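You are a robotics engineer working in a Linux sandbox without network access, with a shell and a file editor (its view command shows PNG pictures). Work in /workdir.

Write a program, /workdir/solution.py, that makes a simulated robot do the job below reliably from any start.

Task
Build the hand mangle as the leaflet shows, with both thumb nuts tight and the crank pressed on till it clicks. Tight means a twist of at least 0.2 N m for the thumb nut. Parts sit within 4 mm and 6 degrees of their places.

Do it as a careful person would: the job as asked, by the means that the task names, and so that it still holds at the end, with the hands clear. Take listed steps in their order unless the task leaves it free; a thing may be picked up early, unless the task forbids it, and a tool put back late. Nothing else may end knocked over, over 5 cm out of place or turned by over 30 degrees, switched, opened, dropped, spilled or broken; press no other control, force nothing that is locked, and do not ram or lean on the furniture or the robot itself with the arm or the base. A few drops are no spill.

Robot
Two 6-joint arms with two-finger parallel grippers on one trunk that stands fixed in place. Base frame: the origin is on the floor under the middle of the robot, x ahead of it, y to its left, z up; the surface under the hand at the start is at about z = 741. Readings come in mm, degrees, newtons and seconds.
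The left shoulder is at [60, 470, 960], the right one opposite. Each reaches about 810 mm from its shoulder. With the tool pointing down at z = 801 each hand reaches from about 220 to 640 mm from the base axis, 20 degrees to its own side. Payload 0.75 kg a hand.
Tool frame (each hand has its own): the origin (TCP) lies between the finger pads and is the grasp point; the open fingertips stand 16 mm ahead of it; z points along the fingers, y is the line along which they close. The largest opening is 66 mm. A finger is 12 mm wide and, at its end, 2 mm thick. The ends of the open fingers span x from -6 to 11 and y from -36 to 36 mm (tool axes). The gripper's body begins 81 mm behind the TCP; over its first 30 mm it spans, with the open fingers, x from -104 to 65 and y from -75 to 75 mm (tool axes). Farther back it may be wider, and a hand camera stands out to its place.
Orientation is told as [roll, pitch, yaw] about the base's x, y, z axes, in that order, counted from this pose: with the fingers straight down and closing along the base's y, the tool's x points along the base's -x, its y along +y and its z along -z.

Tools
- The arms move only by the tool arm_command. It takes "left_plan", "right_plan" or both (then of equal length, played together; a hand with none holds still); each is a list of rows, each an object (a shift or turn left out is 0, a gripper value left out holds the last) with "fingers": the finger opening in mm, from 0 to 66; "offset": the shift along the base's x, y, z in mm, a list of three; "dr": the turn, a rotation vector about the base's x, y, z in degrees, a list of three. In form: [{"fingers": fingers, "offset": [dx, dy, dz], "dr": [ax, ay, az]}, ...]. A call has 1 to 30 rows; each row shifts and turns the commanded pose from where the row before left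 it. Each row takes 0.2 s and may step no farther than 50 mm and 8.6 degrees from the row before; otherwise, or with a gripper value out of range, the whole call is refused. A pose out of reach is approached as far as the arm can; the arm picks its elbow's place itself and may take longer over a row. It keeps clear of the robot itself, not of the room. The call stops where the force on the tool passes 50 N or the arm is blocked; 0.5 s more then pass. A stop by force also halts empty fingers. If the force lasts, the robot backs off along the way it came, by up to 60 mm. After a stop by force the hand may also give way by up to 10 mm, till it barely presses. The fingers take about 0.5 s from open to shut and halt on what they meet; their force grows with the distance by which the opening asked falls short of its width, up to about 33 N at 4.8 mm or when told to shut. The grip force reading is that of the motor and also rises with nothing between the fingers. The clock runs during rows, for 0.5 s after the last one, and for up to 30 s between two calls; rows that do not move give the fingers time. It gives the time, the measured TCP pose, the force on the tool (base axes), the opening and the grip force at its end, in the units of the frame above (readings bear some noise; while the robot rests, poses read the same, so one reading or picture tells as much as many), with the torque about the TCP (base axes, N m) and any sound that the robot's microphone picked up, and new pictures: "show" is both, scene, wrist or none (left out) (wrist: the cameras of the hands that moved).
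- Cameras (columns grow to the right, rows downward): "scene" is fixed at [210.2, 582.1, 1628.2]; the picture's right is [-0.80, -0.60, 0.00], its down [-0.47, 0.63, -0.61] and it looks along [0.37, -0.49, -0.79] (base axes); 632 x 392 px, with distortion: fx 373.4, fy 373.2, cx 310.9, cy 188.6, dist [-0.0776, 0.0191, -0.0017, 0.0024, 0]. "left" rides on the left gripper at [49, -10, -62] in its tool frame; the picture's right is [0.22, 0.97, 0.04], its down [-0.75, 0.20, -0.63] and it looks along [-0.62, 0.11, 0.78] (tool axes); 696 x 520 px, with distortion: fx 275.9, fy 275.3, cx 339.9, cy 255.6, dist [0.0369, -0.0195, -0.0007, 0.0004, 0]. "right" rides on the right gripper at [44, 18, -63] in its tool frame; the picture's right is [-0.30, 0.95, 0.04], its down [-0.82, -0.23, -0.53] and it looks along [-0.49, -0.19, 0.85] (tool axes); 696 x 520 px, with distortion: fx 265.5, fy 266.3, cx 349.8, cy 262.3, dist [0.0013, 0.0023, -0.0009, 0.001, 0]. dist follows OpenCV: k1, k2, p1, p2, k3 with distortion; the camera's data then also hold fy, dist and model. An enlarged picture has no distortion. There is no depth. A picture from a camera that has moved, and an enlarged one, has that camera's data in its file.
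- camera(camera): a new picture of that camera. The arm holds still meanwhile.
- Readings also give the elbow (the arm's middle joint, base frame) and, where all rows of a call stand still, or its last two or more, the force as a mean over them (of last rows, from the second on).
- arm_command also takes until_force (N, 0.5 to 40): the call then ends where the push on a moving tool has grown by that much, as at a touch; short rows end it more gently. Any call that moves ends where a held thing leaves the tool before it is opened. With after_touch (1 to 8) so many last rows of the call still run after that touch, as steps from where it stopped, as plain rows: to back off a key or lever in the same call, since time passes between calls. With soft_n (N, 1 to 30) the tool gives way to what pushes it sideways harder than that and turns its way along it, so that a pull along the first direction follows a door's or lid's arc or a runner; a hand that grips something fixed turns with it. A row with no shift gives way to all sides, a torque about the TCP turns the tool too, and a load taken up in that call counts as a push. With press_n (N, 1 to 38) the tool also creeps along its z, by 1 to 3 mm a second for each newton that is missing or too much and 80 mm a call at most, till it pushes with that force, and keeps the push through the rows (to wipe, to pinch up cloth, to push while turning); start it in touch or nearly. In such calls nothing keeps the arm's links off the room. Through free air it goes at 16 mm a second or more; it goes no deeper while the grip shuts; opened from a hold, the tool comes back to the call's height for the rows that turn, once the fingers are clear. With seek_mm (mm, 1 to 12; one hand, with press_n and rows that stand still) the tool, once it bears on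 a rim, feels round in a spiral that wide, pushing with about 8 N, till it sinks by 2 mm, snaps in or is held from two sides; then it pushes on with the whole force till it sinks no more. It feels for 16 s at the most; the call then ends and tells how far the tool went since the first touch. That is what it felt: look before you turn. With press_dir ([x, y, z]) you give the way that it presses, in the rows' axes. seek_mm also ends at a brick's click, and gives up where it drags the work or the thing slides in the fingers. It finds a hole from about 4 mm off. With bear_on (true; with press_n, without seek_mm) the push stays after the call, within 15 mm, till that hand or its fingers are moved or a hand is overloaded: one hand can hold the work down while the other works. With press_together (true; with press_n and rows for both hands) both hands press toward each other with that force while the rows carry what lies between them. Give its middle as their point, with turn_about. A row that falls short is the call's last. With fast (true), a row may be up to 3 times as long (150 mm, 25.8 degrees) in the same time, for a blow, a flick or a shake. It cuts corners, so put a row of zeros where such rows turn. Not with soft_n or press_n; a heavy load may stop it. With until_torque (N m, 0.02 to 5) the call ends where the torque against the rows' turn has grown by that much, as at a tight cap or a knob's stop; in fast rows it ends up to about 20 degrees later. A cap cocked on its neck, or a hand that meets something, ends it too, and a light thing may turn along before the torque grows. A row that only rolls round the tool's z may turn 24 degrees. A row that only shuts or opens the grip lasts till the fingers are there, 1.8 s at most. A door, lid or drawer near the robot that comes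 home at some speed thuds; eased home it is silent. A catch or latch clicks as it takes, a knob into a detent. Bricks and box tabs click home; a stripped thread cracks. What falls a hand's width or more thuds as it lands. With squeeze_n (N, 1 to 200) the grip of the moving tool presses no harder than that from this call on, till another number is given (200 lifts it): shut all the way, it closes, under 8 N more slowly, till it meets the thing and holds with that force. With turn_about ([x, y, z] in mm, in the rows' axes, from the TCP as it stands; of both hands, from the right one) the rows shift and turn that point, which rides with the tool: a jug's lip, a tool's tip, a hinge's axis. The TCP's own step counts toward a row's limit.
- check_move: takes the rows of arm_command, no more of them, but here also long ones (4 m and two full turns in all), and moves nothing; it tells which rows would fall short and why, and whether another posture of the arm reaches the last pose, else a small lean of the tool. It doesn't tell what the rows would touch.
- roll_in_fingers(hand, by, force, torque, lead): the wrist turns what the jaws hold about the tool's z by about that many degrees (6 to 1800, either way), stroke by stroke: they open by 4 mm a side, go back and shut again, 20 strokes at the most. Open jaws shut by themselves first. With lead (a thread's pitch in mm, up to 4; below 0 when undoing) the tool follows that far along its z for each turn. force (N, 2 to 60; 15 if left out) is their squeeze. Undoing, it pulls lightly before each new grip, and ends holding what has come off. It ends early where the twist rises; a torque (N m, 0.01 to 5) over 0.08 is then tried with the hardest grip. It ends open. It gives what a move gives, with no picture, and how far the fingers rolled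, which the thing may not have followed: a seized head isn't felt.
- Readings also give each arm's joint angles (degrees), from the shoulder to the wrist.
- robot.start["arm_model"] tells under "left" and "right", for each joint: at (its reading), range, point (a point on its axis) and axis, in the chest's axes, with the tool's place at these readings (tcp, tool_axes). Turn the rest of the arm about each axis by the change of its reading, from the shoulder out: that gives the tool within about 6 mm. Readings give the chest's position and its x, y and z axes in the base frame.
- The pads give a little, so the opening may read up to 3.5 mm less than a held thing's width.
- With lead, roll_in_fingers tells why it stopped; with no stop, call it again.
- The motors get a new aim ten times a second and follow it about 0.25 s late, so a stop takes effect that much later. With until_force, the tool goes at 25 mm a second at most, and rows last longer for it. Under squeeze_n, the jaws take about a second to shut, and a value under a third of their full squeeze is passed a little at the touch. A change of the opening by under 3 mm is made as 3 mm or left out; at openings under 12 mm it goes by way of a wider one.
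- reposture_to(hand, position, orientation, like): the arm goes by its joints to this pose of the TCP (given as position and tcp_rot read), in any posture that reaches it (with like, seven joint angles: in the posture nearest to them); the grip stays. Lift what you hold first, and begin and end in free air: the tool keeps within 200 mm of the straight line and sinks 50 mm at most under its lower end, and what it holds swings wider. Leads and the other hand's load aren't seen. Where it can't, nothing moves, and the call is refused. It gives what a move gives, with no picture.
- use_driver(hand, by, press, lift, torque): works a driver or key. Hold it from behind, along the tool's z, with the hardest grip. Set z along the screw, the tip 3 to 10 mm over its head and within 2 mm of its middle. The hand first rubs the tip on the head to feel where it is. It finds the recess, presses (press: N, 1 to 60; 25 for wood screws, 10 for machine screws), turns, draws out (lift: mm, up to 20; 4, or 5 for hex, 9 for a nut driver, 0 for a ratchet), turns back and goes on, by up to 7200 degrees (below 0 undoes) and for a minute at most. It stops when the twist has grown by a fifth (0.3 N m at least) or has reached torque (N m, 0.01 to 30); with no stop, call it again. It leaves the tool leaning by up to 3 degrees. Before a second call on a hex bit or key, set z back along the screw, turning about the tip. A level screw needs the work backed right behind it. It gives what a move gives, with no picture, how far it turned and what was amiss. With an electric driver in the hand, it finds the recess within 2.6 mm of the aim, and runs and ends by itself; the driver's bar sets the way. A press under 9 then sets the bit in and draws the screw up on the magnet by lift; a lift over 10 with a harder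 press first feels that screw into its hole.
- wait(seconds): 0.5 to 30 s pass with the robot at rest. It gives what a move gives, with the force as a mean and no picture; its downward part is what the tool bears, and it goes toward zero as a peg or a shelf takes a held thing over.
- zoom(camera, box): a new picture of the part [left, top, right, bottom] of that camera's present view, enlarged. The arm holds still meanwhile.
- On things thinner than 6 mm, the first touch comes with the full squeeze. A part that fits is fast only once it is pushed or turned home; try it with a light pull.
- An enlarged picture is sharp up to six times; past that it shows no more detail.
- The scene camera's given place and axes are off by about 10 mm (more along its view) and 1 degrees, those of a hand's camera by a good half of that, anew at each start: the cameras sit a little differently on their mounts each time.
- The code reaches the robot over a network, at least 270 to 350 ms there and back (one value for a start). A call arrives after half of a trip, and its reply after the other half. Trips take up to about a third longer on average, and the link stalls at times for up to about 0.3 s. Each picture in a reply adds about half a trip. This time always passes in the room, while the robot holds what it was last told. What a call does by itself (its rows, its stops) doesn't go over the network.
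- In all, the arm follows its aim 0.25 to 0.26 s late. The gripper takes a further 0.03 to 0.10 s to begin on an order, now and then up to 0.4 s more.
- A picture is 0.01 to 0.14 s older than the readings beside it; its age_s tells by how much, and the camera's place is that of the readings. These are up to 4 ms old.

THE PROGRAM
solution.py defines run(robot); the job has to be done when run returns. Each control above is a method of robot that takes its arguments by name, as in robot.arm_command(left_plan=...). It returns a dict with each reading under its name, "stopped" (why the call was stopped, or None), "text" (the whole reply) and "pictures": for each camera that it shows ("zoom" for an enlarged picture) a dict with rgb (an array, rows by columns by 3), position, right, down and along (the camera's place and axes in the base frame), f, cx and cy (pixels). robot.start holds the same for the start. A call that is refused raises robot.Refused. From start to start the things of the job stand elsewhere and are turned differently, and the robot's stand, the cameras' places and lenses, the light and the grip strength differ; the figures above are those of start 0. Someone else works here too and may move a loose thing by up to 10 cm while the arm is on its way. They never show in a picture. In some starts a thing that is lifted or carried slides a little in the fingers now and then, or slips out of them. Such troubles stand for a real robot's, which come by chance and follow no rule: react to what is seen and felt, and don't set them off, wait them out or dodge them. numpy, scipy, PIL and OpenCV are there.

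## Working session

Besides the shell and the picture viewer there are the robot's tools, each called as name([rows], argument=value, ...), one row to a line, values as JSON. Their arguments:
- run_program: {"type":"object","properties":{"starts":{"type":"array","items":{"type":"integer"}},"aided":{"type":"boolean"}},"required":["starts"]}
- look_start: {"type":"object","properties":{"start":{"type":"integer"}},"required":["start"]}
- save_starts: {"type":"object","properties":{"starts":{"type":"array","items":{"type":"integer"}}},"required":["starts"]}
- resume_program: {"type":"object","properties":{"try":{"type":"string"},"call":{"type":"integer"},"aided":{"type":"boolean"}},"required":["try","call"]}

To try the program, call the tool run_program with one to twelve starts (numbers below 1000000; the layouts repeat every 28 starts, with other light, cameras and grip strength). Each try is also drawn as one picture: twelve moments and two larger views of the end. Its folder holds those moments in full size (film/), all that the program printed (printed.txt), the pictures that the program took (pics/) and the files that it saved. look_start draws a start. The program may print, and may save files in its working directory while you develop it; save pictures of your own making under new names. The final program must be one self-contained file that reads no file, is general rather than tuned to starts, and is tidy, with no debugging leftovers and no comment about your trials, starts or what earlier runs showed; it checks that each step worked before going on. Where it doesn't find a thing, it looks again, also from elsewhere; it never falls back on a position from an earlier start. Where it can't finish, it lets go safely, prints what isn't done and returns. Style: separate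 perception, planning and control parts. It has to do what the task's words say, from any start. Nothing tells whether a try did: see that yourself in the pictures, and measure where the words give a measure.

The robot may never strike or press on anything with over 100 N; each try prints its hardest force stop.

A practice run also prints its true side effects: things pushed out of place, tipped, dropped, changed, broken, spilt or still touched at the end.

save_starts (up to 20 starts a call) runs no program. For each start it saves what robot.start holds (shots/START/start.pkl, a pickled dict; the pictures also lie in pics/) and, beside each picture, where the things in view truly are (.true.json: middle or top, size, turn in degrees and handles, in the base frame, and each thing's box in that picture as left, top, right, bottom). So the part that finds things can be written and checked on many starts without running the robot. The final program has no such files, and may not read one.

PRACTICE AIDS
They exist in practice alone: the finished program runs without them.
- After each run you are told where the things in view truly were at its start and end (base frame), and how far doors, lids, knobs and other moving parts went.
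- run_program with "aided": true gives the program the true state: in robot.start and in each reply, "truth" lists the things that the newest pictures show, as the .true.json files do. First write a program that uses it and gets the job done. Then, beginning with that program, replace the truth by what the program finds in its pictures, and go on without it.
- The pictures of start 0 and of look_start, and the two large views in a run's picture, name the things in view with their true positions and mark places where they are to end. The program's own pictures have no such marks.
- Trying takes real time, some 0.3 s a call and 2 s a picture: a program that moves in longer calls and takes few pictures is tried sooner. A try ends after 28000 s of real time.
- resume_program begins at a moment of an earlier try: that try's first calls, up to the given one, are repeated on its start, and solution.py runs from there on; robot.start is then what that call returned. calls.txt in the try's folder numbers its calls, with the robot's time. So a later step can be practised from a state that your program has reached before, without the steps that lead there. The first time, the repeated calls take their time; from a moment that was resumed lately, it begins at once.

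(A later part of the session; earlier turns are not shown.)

View /workdir/m.png

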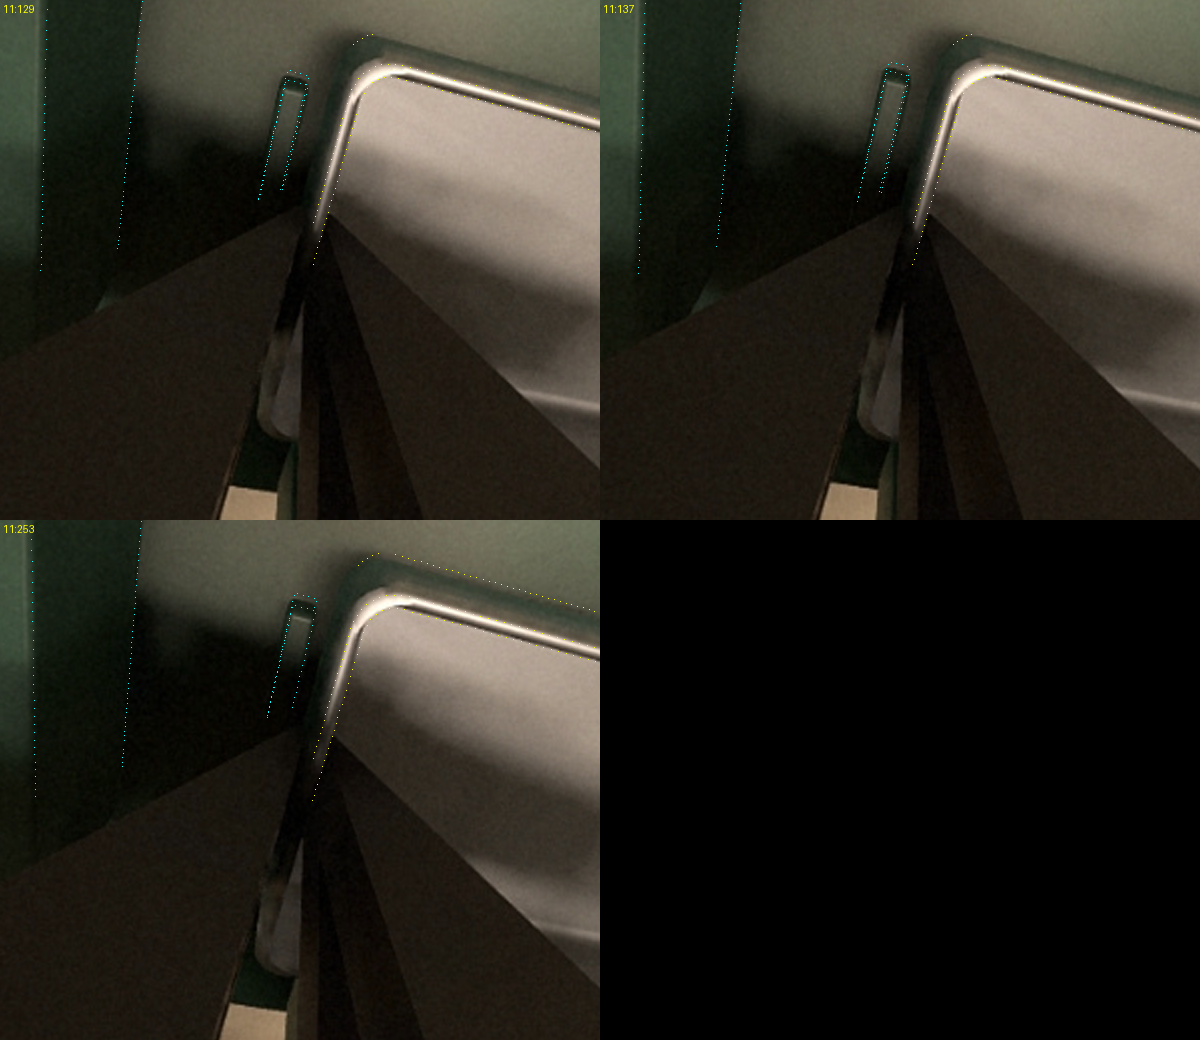

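```bash
cd /workdir; wc -l src/*.py; cat src/h1_skills.py
```

```text
   256 src/a_geom.py
   149 src/b1_robot.py
   297 src/b2_parts.py
   260 src/c_vision.py
   118 src/d_estimate.py
   177 src/e2_hand.py
   335 src/e3_scene.py
   108 src/e_detect.py
   153 src/f1_plan.py
   281 src/f2_plan.py
    98 src/f3_route.py
    86 src/g1_servo.py
   135 src/g2_arm.py
   366 src/h1_skills.py
    67 src/h2_fasten.py
   205 src/i_job.py
  3091 total
# =============================================================================
# Control: taking and putting parts
# =============================================================================

PRESS = 4.0
BRACE = 24.0
SNAP = 36.0


def close_in(arm, thing, carry, tolerance):
    """Brings the open fingers round a thing, looking at it on the way; returns False if it lies otherwise than planned for."""
    hand, planned = arm.hand, carry.tool(thing.pose)
    arm.scene.unsettle(thing, 0.15)
    for back in (30, 0):
        arm.look(thing)
        change = twist_between(planned, carry.tool(thing.pose), planned[:3, 3])
        if max(norm(change[:3]) / 8, norm(change[3:]) / (6 * DEG)) > tolerance:
            return False
        if back:
            arm.glide(carry.tool(thing.pose) @ shift(z=-back))
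    tool = carry.tool(thing.pose)
    on_floor = Room(arm.scene).clearance(hand, tool[None], hand.bulk())[1][0] < 1.5
    arm.push(shift(z=-2.0 * on_floor) @ tool)
    if norm((hand.tool.pose - tool)[:3, 3]) > 5:
        raise Trouble(f'the fingers are held up on their way round the {thing.kind.name}')
    return True


def reach_for(arm, thing, carry, tolerance=1.0):
    """Goes to a thing and closes in on it; where that doesn't work out, the hand draws back again."""
    standoff, there = carry.tool(thing.pose) @ shift(z=-STANDOFF), False
    arm.fingers(carry.source.opening(carry.pinch))
    arm.travel(standoff)
    try:
        there = close_in(arm, thing, carry, tolerance)
    finally:
        if not there:
            arm.push(standoff, pace=15)
    return there


def grip(arm, thing, carry):
    """Shuts the fingers, and makes sure that they stop at the thing's width."""
    arm.fingers(0)
    width = arm.hand.opening
    if not max(carry.pinch.width - 5, 1) < width < carry.pinch.width + 2:
        let_go(arm, carry.source.opening(carry.pinch))
        thing.missed = True
        raise Lost(f'the fingers close to {width:.0f} mm on the {thing.kind.name}')


def let_go(arm, opening, retreat=STANDOFF - 15):
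    arm.fingers(opening)
    arm.servo.carry(0)
    arm.glide(arm.aim @ shift(z=-20), arm.aim @ shift(z=-retreat), pace=12)


def draw_up(arm, height):
    """Lifts a part off its guide in short steps, steering back onto the line so that it doesn't jam; returns whether it comes."""
    start, trim = arm.hand.tool.pose, np.zeros(2)
    for _ in range(int(height / 5)):
        gone = (arm.hand.tool.pose - start)[:3, 3]
        if gone[2] > height - 7:
            return True
        trim = np.clip(trim - 0.7 * gone[:2], -7, 7)
        arm.push(shift(*trim, min(gone[2] + 12, height)) @ start)
    arm.push(start)
    return False


def pick(arm, thing, carry):
    """Takes a part up; a roller that lies too far out for the shoulder is first drawn nearer."""
    if not reach_for(arm, thing, carry):
        return
    grip(arm, thing, carry)
    arm.scene.grasp(arm.hand, thing, carry.grip, carry.pinch)
    overload = arm.hand.linkage.burden(arm.reading, thing.kind.mass) - 0.92
    if overload > 0.015:
        axle, tool = thing.pose[:3, :3] @ thing.kind.axle * (1, 1, 0), arm.hand.tool.pose
        inward = axle * np.sign(axle @ (arm.hand.linkage.shoulder - tool[:3, 3]))
        arm.push(shift(z=6) @ tool, shift(*6 * Z + 600 * overload * inward) @ tool)
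    arm.servo.carry(thing.kind.mass)
    if thing.lift < 20:
        arm.glide(shift(z=thing.lift + HEADROOM) @ arm.hand.tool.pose, pace=9)
    elif not draw_up(arm, thing.lift + HEADROOM):
        arm.scene.release(arm.hand, carry.source.pose)
        raise Trouble(f'the {thing.kind.name} sticks')
    arm.look(thing)
    thing.lift = 15


def hand_over(giver, taker, thing, give, take):
    """Passes a held part from hand to hand in the air."""
    giver.travel(give.goal @ inverse(thing.local))
    giver.look(thing)
    take = replace(take, grip=inverse(give.goal) @ take.source.pose @ take.grip, source=replace(take.source, pose=give.goal))
    if reach_for(taker, thing, take, 2.5):
        grip(taker, thing, take)
        giver.hand.held = None
        taker.scene.grasp(taker.hand, thing, take.grip, take.pinch)
        taker.servo.carry(thing.kind.mass)
        let_go(giver, give.stop.opening(give.pinch))
        taker.look(thing)


class Track:
    """The line along which a held part goes to its goal, as the newest estimate has it."""

    def __init__(self, scene, thing, carry):
        self.thing, self.seat = thing, carry.stop.seat
        self.anchor = scene.the(BASE) if self.seat else scene.top
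        self.goal = inverse(self.anchor.pose) @ carry.goal
        self.length = norm(carry.stop.way)
        self.up = unit(carry.stop.way @ self.anchor.pose[:3, :3])
        entry = thing.kind.shape.placed(shift(*carry.stop.way) @ carry.goal)
        self.mates, self.guides = np.zeros((0, 3)), []
        for other in scene.things:
            if self.seat and other.kind is (self.seat.guide or BASE) and not other.loose:
                near = np.min([solid.distance(other.skin) for solid in entry], 0) < 12
                self.mates = np.r_[self.mates, other.skin[near]]
                if other.seat and near.any():
                    self.guides.append((other, other.kind.shape.skin[near].mean(0)))

    def part(self, height):
        """The part's pose at a height over its goal; at the entry it follows the guides, which stand a little loose."""
        offsets = [apply(guide.local, point) - apply(guide.kind.alike(guide.seat.place, guide.local), point) for guide, point in self.guides]
        offset = np.mean(offsets or [np.zeros(3)], 0) * np.clip(height / self.length, 0, 1)
        return self.anchor.pose @ shift(*offset + (height - offset @ self.up) * self.up) @ self.goal

    def tool(self, height):
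        return self.part(height) @ inverse(self.thing.local)

    @property
    def onward(self):
        return -self.anchor.pose[:3, :3] @ self.up

    def height(self):
        return (apply(inverse(self.anchor.pose), self.thing.middle) - apply(self.goal, self.thing.kind.shape.middle)) @ self.up

    def arrived(self, grace=0.0):
        if not self.seat:
            return self.height() < 3.5
        gaps = apply(self.part(0) - self.thing.pose, self.thing.kind.shape.vertices) @ self.onward
        return self.thing.fast or (max(self.height(), gaps.max() - 1.5) < self.seat.spare + grace and norm(self.offset()) < 6)

    def rest(self):
        """The pose in which the part comes to rest when it is let go at the end of the line."""
        if not self.seat:
            return self.part(0)
        place, kind = self.anchor.pose @ self.seat.place, self.thing.kind
        if kind is CRANK:
            return pose(place[:3, 3], self.part(0)[:3, :3])
        return self.thing.pose if kind is NUT else kind.alike(place, self.thing.pose)

    def offset(self):
        """The shift that would bring the part's middle onto the line."""
        return apply(self.part(self.height()), self.thing.kind.shape.middle) - self.thing.middle

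    def miss(self):
        """How far the part is beside the line, at its farthest point."""
        return norm(apply(self.thing.pose - self.part(self.height()), self.thing.kind.shape.vertices), axis=1).max()


def bring_over(arm, track):
    """Brings a held part over its entry, with a look at the base and one at the entry on the way."""
    scene, thing, height = arm.scene, track.thing, track.length + HEADROOM
    wanted = (thing, scene.the(BASE)) if track.seat else (thing,)
    if track.seat:
        scene.sway()
        arm.travel(track.tool(height), short_by=120)
        arm.look(*wanted)
        if thing.kind not in ROLLERS:
            arm.travel(plan_vantage(scene, arm.shot, track.tool(height), track.mates))
            arm.look(*wanted)
    arm.travel(track.tool(height))
    arm.look(*wanted)


def line_up(arm, track, height):
    """Brings a held part onto its line at some height."""
    for _ in range(3):
        arm.run_up(track.tool(height), track.onward)
        arm.look(track.thing)
        if track.miss() < 0.9 + track.thing.kind.shape.radius / 100:
            break


def descend(arm, track):
    """Lowers a held part in short steps till it is held up."""
    top = track.height()
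    while True:
        before = track.height()
        aim = max(before - min(11 + 0.4 * (top - before), 20), -PRESS) if track.seat else -PRESS
        arm.push(track.tool(aim))
        if aim == -PRESS or before - track.height() < 0.55 * (before - aim):
            return


def rub(arm, track):
    """Slides a part that is held up round wider and wider circles, pressing lightly; returns whether it sinks."""
    height, (u, v) = track.height(), across(track.onward)
    circle = [np.cos(angle) * u + np.sin(angle) * v for angle in np.linspace(0, 2 * np.pi, 13)] + [0 * u]
    for radius in (2.5, 4.5, 6.5, 8.5)[:4 if track.thing.kind is BAR else 2]:
        arm.push(*(shift(*radius * point) @ track.tool(height - PRESS) for point in circle), pace=9)
        arm.look(track.thing)
        if track.arrived() or track.height() < height - 2:
            return True
    return False


def lower(arm, track):
    """Lowers a held part into its seat; where it is held up, rubs it about, or else lifts it and lines it up anew."""
    height = track.length
    for _ in range(3):
        line_up(arm, track, height + 4)
        for _ in range(4):
            descend(arm, track)
            arm.look(track.thing)
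            if track.arrived():
                return
            if not rub(arm, track):
                break
        height = min(track.height() + 3, track.length)


def bed_in(arm, track):
    """Lays a roller on its bearings and lets it sink into their grooves; if a collar rides up, slides it toward the low end."""
    descend(arm, track)
    arm.servo.carry(0)
    for overshoot in (0, 8, 12, 16):
        axle = track.thing.pose[:3, 0]
        slope = axle @ track.onward
        way = axle * np.sign(slope) if abs(slope) > 0.9 * DEG else unit(track.offset())
        arm.push(shift(*overshoot * way) @ track.tool(-PRESS), pace=3)
        arm.relax()
        arm.fingers(arm.hand.pinch.width + 5)
        arm.fingers(0)
        arm.scene.unsettle(track.thing, 0.5)
        arm.look(track.thing)
        if track.arrived():
            break


@contextmanager
def held_down(arm):
    """Has a hand bear on the base meanwhile, down and against the push on the crank, so that it doesn't slide."""
    base, hold = arm.scene.the(BASE), plan_brace(arm.scene, arm.hand)
    arm.fingers(0)
    arm.travel(base.pose @ hold @ shift(z=-STANDOFF))
    arm.look(base)
    tool = base.pose @ hold
    try:
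        arm.push(tool @ shift(z=-20), tool)
        arm.press(tool, apply(tool, (PAD_MIDDLE, 0, FINGERTIP)), unit(0.3 * base.pose[:3, 0] - Z), BRACE)
        arm.scene.unsettle(base, 0.2)
        yield
    finally:
        arm.relax()
        let_go(arm, 13)
        arm.scene.unsettle(base, 0.3)
        arm.look(base)


def press_on(arm, track):
    """Slips the crank onto its axle and pushes till it clicks; then draws the roller back to the middle of its end play."""
    crank = track.thing
    with held_down(arm.other):
        arm.look(crank, arm.scene.the(BASE))
        lower(arm, track)
        if track.arrived(2):
            arm.press(track.tool(-PRESS), crank.pose[:3, 3], track.onward, SNAP)
        arm.relax()
        if not arm.clicked:
            raise Trouble("the crank doesn't click on")
        crank.fast, pushed = True, track.height()
        for lead in range(3, 24, 2):
            if track.height() < pushed + 2.5:
                arm.push(track.tool(pushed + lead))
        arm.relax()


def leave(arm, track, opening):
    """Lets go of a held part at the end of its line, and draws back out of the way in which a crank may swing."""
    arm.scene.release(arm.hand, track.rest(), track.seat)
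    arm.relax()
    let_go(arm, *((opening + 6, 110) if track.thing.fast else (opening,)))


def check_seat(arm, thing):
    """Looks at a part that has been put in its seat, from elsewhere too if in doubt; one that doesn't sit right counts as loose."""
    seen = not arm.scene.observe(arm.snap(), thing)
    for view in plan_views(arm.scene, arm.hand, thing, 170, 2 * (not seen or thing.misfit > 1)):
        arm.travel(view)
        arm.scene.unsettle(thing, 0.3)
        seen |= not arm.scene.observe(arm.snap(), thing)
    thing.missed = not seen
    if thing.missed:
        raise Lost(f"the {thing.kind.name} doesn't show in its place")
    if thing.misfit > 1.3:
        thing.seat = None
        raise Trouble(f"the {thing.kind.name} doesn't sit in its place")


def put(arm, thing, carry):
    """Brings a held part to its seat or to a place on the table; if it doesn't go in, it is drawn out again."""
    track = Track(arm.scene, thing, carry)
    bring_over(arm, track)
    try:
        ({LONG_ROLLER: bed_in, SHORT_ROLLER: bed_in, CRANK: press_on}.get(thing.kind, lower) if track.seat else descend)(arm, track)
        if not track.arrived(0.8):
            raise (Trouble if track.seat else Lost)(f"the {thing.kind.name} doesn't go into its place")
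    except Trouble:
        if not arm.hand.emptied and not thing.fast:
            arm.push(track.tool(track.length + HEADROOM), pace=10)
            raise
    leave(arm, track, carry.stop.opening(carry.pinch))
    if track.seat and not thing.fast:
        check_seat(arm, thing)
    else:
        arm.look(thing)


def lay_aside(arm):
    """Puts the held part down on the table by feel alone."""
    carry = plan_aside(arm.scene, arm.hand.held)
    track = Track(arm.scene, arm.hand.held, carry)
    arm.travel(track.tool(track.length + HEADROOM))
    descend(arm, track)
    leave(arm, track, carry.stop.opening(carry.pinch))


def slide_base(arms, scene, goal):
    """Slides the base over the table with both hands."""
    base = scene.the(BASE)
    carries = plan_base_grips(scene, goal)
    for arm, carry in zip(arms, carries):
        if not reach_for(arm, base, carry):
            raise Trouble('the base has been moved')
        grip(arm, base, carry)
    holds = [inverse(base.pose) @ arm.hand.tool.pose for arm in arms]
    aim = base.pose
    for _ in range(5):
        lag = twist_between(base.pose, goal, base.pose[:3, 3])
        if norm(lag[:3]) < 5 and abs(lag[5]) < 3 * DEG:
            break
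        aim = moved(aim, lag, aim[:3, 3])
        if norm((aim - goal)[:3, 3]) > 50:
            break
        push_together(arms, [aim @ hold for hold in holds])
        left, right = (arm.hand.tool.pose[:3, 3] for arm in arms)
        was_left, was_right = ((base.pose @ hold)[:3, 3] for hold in holds)
        change = np.r_[(left + right - was_left - was_right)[:2] / 2, 0, 0, 0, np.cross(unit(was_right - was_left), unit(right - left))[2]]
        base.local = inverse(scene.top.pose) @ moved(base.pose, change, (was_left + was_right) / 2)
    scene.unsettle(base, 0.5)
    push_together(arms, [arm.hand.tool.pose for arm in arms])
    for arm, carry in zip(arms, carries):
        let_go(arm, carry.stop.opening(carry.pinch))
        arm.look(base)


def push_together(arms, tools):
    """Moves both hands to their poses in one call."""
    count = min(int(max(norm((tool - arm.aim)[:3, 3]) for arm, tool in zip(arms, tools)) / 7) + 2, Arm.ROWS)
    plans = {arm.hand.name + '_plan': arm.servo.rows(arm.line([blend(arm.aim, tool, (step + 1) / count) for step in range(count)], 45))
             for arm, tool in zip(arms, tools)}
    arms[0].command(plans)
```

```bash
cd /workdir; cat src/b1_robot.py src/f1_plan.py
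```

```text
# =============================================================================
# Model of the robot
# =============================================================================

DOWNWARD = np.diag([-1.0, 1.0, -1.0])
WIDEST = 66.0
FINGERTIP = 16.0
PAD_MIDDLE = 3.0
STAND = [Solid(corners((-200, -700, 765), (183, 700, 835)))] + [Solid(corners((0, y - 65, 835), (125, y + 65, 1020))) for y in (-470, 470)]


def spins(axis, angles):
    """Rotation matrices about the axis numbered 0, 1 or 2, for an array of angles."""
    i, j = (axis + 1) % 3, (axis + 2) % 3
    R = np.zeros(np.shape(angles) + (3, 3))
    R[..., axis, axis] = 1
    R[..., i, i] = R[..., j, j] = np.cos(angles)
    R[..., j, i] = np.sin(angles)
    R[..., i, j] = -R[..., j, i]
    return R


class Linkage:
    """An arm's kinematics, with the elbow up and the wrist bent one way; all methods take arrays of postures."""

    UPPER_ARM = np.array([59.5, 0.0, 300.0])
    FOREARM = 300.0
    HAND = 199.75
    LOW = np.array([-130, -95, 21, -165, 9, -168]) * DEG
    HIGH = np.array([130, 68, 160, 165, 121, 168]) * DEG
    SPARE = np.array([5, 4, 11, 8, 7, 7]) * DEG
    STRENGTH = 11.0

    def __init__(self, shoulder):
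        self.shoulder = np.asarray(shoulder, float)

    def chain(self, q):
        """The joints' axes, a point on each axis, and the tool's pose."""
        waist = spins(2, q[..., 0])
        elbow = self.shoulder + waist @ spins(1, q[..., 1]) @ self.UPPER_ARM
        forearm = waist @ spins(1, q[..., 1] + q[..., 2]) @ spins(2, q[..., 3])
        wrist = elbow + self.FOREARM * forearm[..., 2]
        tool = np.zeros(q.shape[:-1] + (4, 4))
        tool[..., :3, :3] = forearm @ spins(1, q[..., 4]) @ spins(2, q[..., 5])
        tool[..., :3, 3] = wrist + self.HAND * tool[..., :3, 2]
        tool[..., 3, 3] = 1
        shoulder = np.broadcast_to(self.shoulder, elbow.shape)
        axes = [waist[..., 2], waist[..., 1], waist[..., 1], forearm[..., 2], forearm[..., 1], tool[..., :3, 2]]
        return np.stack(axes, -2), np.stack([shoulder, shoulder, elbow, wrist, wrist, wrist], -2), tool

    def tool(self, q):
        return self.chain(q)[2]

    def jacobian(self, q, pivot):
        axes, points, _ = self.chain(q)
        return np.c_[np.cross(axes, pivot - points), axes].T

    def joints(self, tool):
        """The posture for a tool pose; out of reach the elbow comes out straight, which is beyond its limit."""
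        wrist = tool[..., :3, 3] - self.HAND * tool[..., :3, 2] - self.shoulder
        upper, crook = norm(self.UPPER_ARM), np.arctan2(self.UPPER_ARM[0], self.UPPER_ARM[2])
        cosine = ((wrist ** 2).sum(-1) - upper ** 2 - self.FOREARM ** 2) / (2 * upper * self.FOREARM)
        bend = np.arccos(np.clip(cosine, -1, 1))
        waist = np.arctan2(wrist[..., 1], wrist[..., 0])
        lean = (np.arctan2(norm(wrist[..., :2], axis=-1), wrist[..., 2])
                - np.arctan2(self.FOREARM * np.sin(bend), upper + self.FOREARM * np.cos(bend)))
        R = spins(1, -lean - bend) @ spins(2, -waist) @ tool[..., :3, :3]
        return np.stack([waist, lean - crook, bend + crook, np.arctan2(R[..., 1, 2], R[..., 0, 2]),
                         np.arccos(np.clip(R[..., 2, 2], -1, 1)), np.arctan2(R[..., 2, 1], -R[..., 2, 0])], -1)

    def weights(self, q):
        """The torque on each joint, in N m, from the arm's own weight and from a kilogram at the tool."""
        axes, points, tool = self.chain(q)
        shoulder, elbow, wrist = (points[..., number, :] for number in (1, 2, 3))
        masses = [(0.8, (shoulder + elbow) / 2, 2), (0.7, 0.4 * elbow + 0.6 * wrist, 3),
                  (0.7, tool[..., :3, :] @ (-10, 0, -115, 1), 6), (1.0, tool[..., :3, 3], 6)]
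        *own, load = [-9.81e-3 * mass * np.cross(axes, centre[..., None, :] - points)[..., 2] * (np.arange(6) < bearers)
                      for mass, centre, bearers in masses]
        return sum(own), load

    def burden(self, q, mass):
        """Above 1 the shoulder can hold and lower a load, but not lift it."""
        own, load = self.weights(q)
        return (own + mass * load)[..., 1] / self.STRENGTH

    @classmethod
    def slack(cls, q):
        """Above 0 a posture can be taken; above 1 it leaves room for corrections."""
        return (np.minimum(q - cls.LOW, cls.HIGH - q) / cls.SPARE).min(-1)


class Gripper:
    """The hand's bulk in its tool frame: balls for clearance, solids for what it hides from a camera."""

    def __init__(self, camera):
        self.lens = camera[:3, 3]
        eye = self.lens - 9 * camera[:3, 2]
        body = [(*eye, 17), (eye[0] + 2, 0.7 * eye[1], -88, 14), (35, 0.3 * eye[1], -95, 15)]
        body += [(x, y, -93, 15) for y in np.arange(-63, 64, 18) for x in np.array([-1, 1]) * (19 - abs(y) / 4.2)]
        body += [(0, y, -90, 15) for y in (-18, 0, 18)]
        body += [(x, y, -118, 22) for x in (-40, -65, -90) for y in (-8, 8)]
        body += [(0, 0, z, 34) for z in range(-125, -216, -30)]
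        self.body = np.array(body, float)
        finger = []
        for depth in (1.2, 4.5, 8.5, 13, 19, 26, 35, 46, 59, 73, 87):
            low, high, inner, outer = self._section(depth)
            radius = (outer - inner) / 2
            count = int(np.ceil((high - low - 2 * radius) / max(1.3 * radius, 3.5))) + 1
            finger += [(x, inner + radius, FINGERTIP - depth, radius)
                       for x in np.linspace(low + 0.8 * radius, high - 0.8 * radius, count)]
        self.finger = np.array(finger)

    @staticmethod
    def _section(depth):
        """A finger's extent in x, and its inner and outer face, at some depth behind its tip."""
        depth = min(depth, 70)
        return -2.5 - 0.31 * depth, 9 + 0.33 * depth, 0.05 * depth, 2.2 + 0.36 * depth

    def balls(self, opening):
        """Rows of centre and radius; the fingers' come first."""
        finger = self.finger + (0, opening / 2, 0, 0)
        return np.r_[finger, finger * (1, -1, 1, 1), self.body]

    def fingers(self, opening, margin):
        solids = []
        for side in (-1, 1):
            points = []
            for depth in (-margin, 70, 97):
                low, high, inner, outer = self._section(depth)
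                points += [(x, side * (y + opening / 2), FINGERTIP - depth)
                           for x in (low - margin, high + margin) for y in (inner - margin / 2, outer + margin)]
            solids.append(Solid(points))
        return solids

    @staticmethod
    def outline(opening):
        """The edges of the fingers that the hand's camera sees against the room."""
        edge = np.array([(12.7, 12.4, -24), (7.7, 2.3, 0), (7.7, 0, 0), (-2, 0, 0), (-18.1, 4.4, -45)]) + (0, opening / 2, FINGERTIP)
        return Shape().path(edge).path(edge * (1, -1, 1))

    def solids(self, opening):
        boxes = [((-30, -77, -106), (30, 77, -80)), ((-110, -25, -138), (0, 25, -98)),
                 ((-35, -35, -230), (35, 35, -100)), (self.lens - (12, 18, 36), self.lens + (24, 18, 8))]
        return self.fingers(opening, 2.0) + [Solid(corners(*box)) for box in boxes]


def leaning(x, y, z, bearing, tilt, roll=0):
    """A tool pose with the fingers tilted from straight down toward a bearing (degrees)."""
    return shift(x, y, z) @ turn(Z, bearing * DEG) @ turn(Y, -tilt * DEG) @ pose(rotation=DOWNWARD) @ turn(Z, roll * DEG)
# =============================================================================
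# Planning: clearance and grips
# =============================================================================

STANDOFF = 75.0
HEADROOM = 18.0


class Room:
    """What hands and carried parts have to keep clear of."""

    FAR = 25.0

    def __init__(self, scene, *without, extra=()):
        self.level = scene.level
        self.boards = [thing.solids[0] for thing in scene.things if thing.kind in BOARDS]
        self.bodies = [*STAND, *scene.bodies(*without), *extra]

    @classmethod
    def gaps(cls, centres, radii, solids):
        """For each set of balls, its least gap to the solids."""
        sets, count = centres.shape[:2]
        centres, radii = centres.reshape(-1, 3), np.tile(radii, sets)
        order = np.argsort(centres[:, 2] - radii)
        centres, radii = centres[order], radii[order]
        lows, highs = (centres - radii[:, None] - cls.FAR).T.copy(), (centres + radii[:, None] + cls.FAR).T.copy()
        gaps = np.full(sets, cls.FAR)
        for solid in solids:
            low, high = solid.box
            n = np.searchsorted(lows[2], high[2])
            near = np.flatnonzero((lows[0, :n] < high[0]) & (highs[0, :n] > low[0]) & (lows[1, :n] < high[1]) & (highs[1, :n] > low[1]))
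            if len(near):
                np.minimum.at(gaps, order[near] // count, solid.distance(centres[near]) - radii[near])
        return gaps

    def clearance(self, hand, tools, balls):
        """For each tool pose, how far the balls on it and the forearm keep from the bodies, and from the floors."""
        centres = (tools[:, :3, :3] @ balls[:, :3].T + tools[:, :3, 3:]).transpose(0, 2, 1)
        joints = hand.linkage.chain(hand.linkage.joints(tools))[1]
        forearm = joints[:, 3:4] + np.array([[0.15], [0.3], [0.5]]) * (joints[:, 2:3] - joints[:, 3:4])
        centres, radii = np.concatenate([centres, forearm], 1), np.r_[balls[:, 3], 34, 34, 34]
        floors = np.minimum((centres[..., 2] - radii).min(1) - self.level, self.gaps(centres, radii, self.boards))
        return self.gaps(centres, radii, self.bodies), floors


def shortfall(value, wanted, least):
    """A cost that is 0 at the wanted value, 1 at the least one and infinite below that."""
    return np.where(value < least, np.inf, (np.maximum(wanted - value, 0) / (wanted - least)) ** 2)


def lean_of(directions):
    return np.arccos(np.clip(-directions[..., 2], -1, 1))


@lru_cache(maxsize=None)
def family_costs(gripper, kind):
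    """What each family of grips costs by itself; infinite where the part is in the hand's way."""
    pinches, grips = kind.grips
    balls = np.array([gripper.balls(pinch.width + 8) for pinch in pinches])
    centres = balls[..., :3] @ grips[:, 0, :3, :3].transpose(0, 2, 1) + grips[:, :1, :3, 3]
    clear = Room.gaps(centres, balls[0, :, 3], kind.shape.solids) > 2
    return np.where(clear, [pinch.cost for pinch in pinches], np.inf)


@dataclass(eq=False)
class Stop:
    """A pose at which a part is taken or left, and the shift that takes it clear of there.

    play is how much wider than the part the fingers open; skew turns and tilts them against it.
    With a giver, that hand holds the part in the air for the other one, and each keeps to its side of the robot's middle.
    """
    pose: np.ndarray
    way: np.ndarray
    toll: float = 0.0
    seat: Seat = None
    play: float = 14.0
    skew: tuple = (0.0, 0.0)
    giver: Hand = None

    def opening(self, pinch):
        return float(np.clip(pinch.width + self.play, 13, WIDEST))

    def tools(self, grips):
        tools = self.pose @ grips
        if any(self.skew):
            tips = tools[:, :3] @ (PAD_MIDDLE, 0, FINGERTIP - 4, 1)
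            tilts = Rotation.from_rotvec(self.skew[1] * unit(np.cross(Z, tools[:, :3, 1]))).as_matrix()
            tools[:, :3, 3] -= tips
            tools[:, :3] = spins(2, self.skew[0]) @ tilts @ tools[:, :3]
            tools[:, :3, 3] += tips
        return tools


class Grips:
    """The grips on a part by family and symmetry; if it is held, the last family is the present grip, which is judged mildly."""

    def __init__(self, scene, thing):
        self.kind, self.hands = thing.kind, list(scene.hands.values())
        self.pinches, self.poses = thing.kind.grips
        self.own = np.array([family_costs(hand.gripper, thing.kind) / 2 for hand in self.hands])
        self.holders = np.array([hand.held is thing for hand in self.hands])
        self.grace = np.r_[np.zeros(len(self.pinches)), 1]
        for hand in itertools.compress(self.hands, self.holders):
            self.pinches = [*self.pinches, hand.pinch]
            self.poses = np.r_[self.poses, [np.array(thing.kind.symmetries) @ inverse(thing.local)]]
            self.own = np.c_[self.own, np.where(self.holders, 0.0, np.inf)]

    def present(self):
        costs = np.full((*self.own.shape, self.poses.shape[1]), np.inf)
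        costs[self.holders, -1, 0] = 0
        return np.concatenate(costs)

    def costs(self, stop, room=None):
        """What the grips cost at a stop, with a row for each hand and family; without a room only reach counts."""
        return np.concatenate([self._costs(hand, own, stop, room) for hand, own in zip(self.hands, self.own)])

    def _costs(self, hand, own, stop, room):
        costs = np.repeat(own[:, None] * (3 if stop.seat else 1), self.poses.shape[1], 1)
        downward = self.poses[..., :3, :3].transpose(0, 1, 3, 2) @ -stop.pose[2, :3]
        costs[(downward[..., 2] < -0.05) | (np.abs(downward[..., 1]) > (1.1 if stop.seat else 0.5))] = np.inf
        if norm(stop.pose[:3, 3] - hand.linkage.shoulder) > 830 + self.kind.shape.radius:
            costs[:] = np.inf
        lifts = [shift(*(share * stop.way + HEADROOM * unit(stop.way))) for share in (1, 0.6, 0.2)]
        if room and stop.giver:
            room = copy(room)
            room.bodies = [*room.bodies, Solid(corners((0, 0, 0), (1000, -hand.linkage.shoulder[1], 2000)))]

        def reach(tools, families):
            slack = Linkage.slack(hand.posture(tools))
            good = slack > 0.2
            if good.any():
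                others = np.array([lifts[0] @ tools[good], tools[good] @ shift(z=-STANDOFF)])
                slack[good] = np.minimum(slack[good], Linkage.slack(hand.posture(others)).min(0))
            slack += 0.4 * self.grace[families]
            view = lean_of(tools[:, :3, :3] @ unit(-hand.gripper.lens))
            reserve = 1 - hand.linkage.burden(hand.posture(tools), self.kind.mass)
            return (3 * shortfall(slack, 1.7, 0.7) + 6 * shortfall(reserve, 0.12, -0.12)
                    + (lean_of(tools[:, :3, 2]) / (55 * DEG)) ** 2 + (view / (60 * DEG)) ** 4)

        def crowding(tools, families):
            gaps, openings = np.zeros((2, len(tools))), np.array([stop.opening(self.pinches[family]) for family in families])
            for opening in np.unique(openings):
                alike = tools[openings == opening]
                path = np.concatenate([alike @ shift(z=-back) for back in (0, 20, 45, STANDOFF)] + [lift @ alike for lift in lifts])
                gaps[:, openings == opening] = np.reshape(room.clearance(hand, path, hand.gripper.balls(opening)), (2, -1, len(alike))).min(1)
            bodies, floors = gaps + 2.5 * self.grace[families]
            return 4 * shortfall(bodies + 3 * bool(stop.seat), 12, 2) + 2 * shortfall(floors, 5, -1)

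        for rule in (reach, crowding) if room else (reach,):
            left = np.isfinite(costs)
            if left.any():
                costs[left] += rule(stop.tools(self.poses[left]), np.nonzero(left)[0])
        return costs
```

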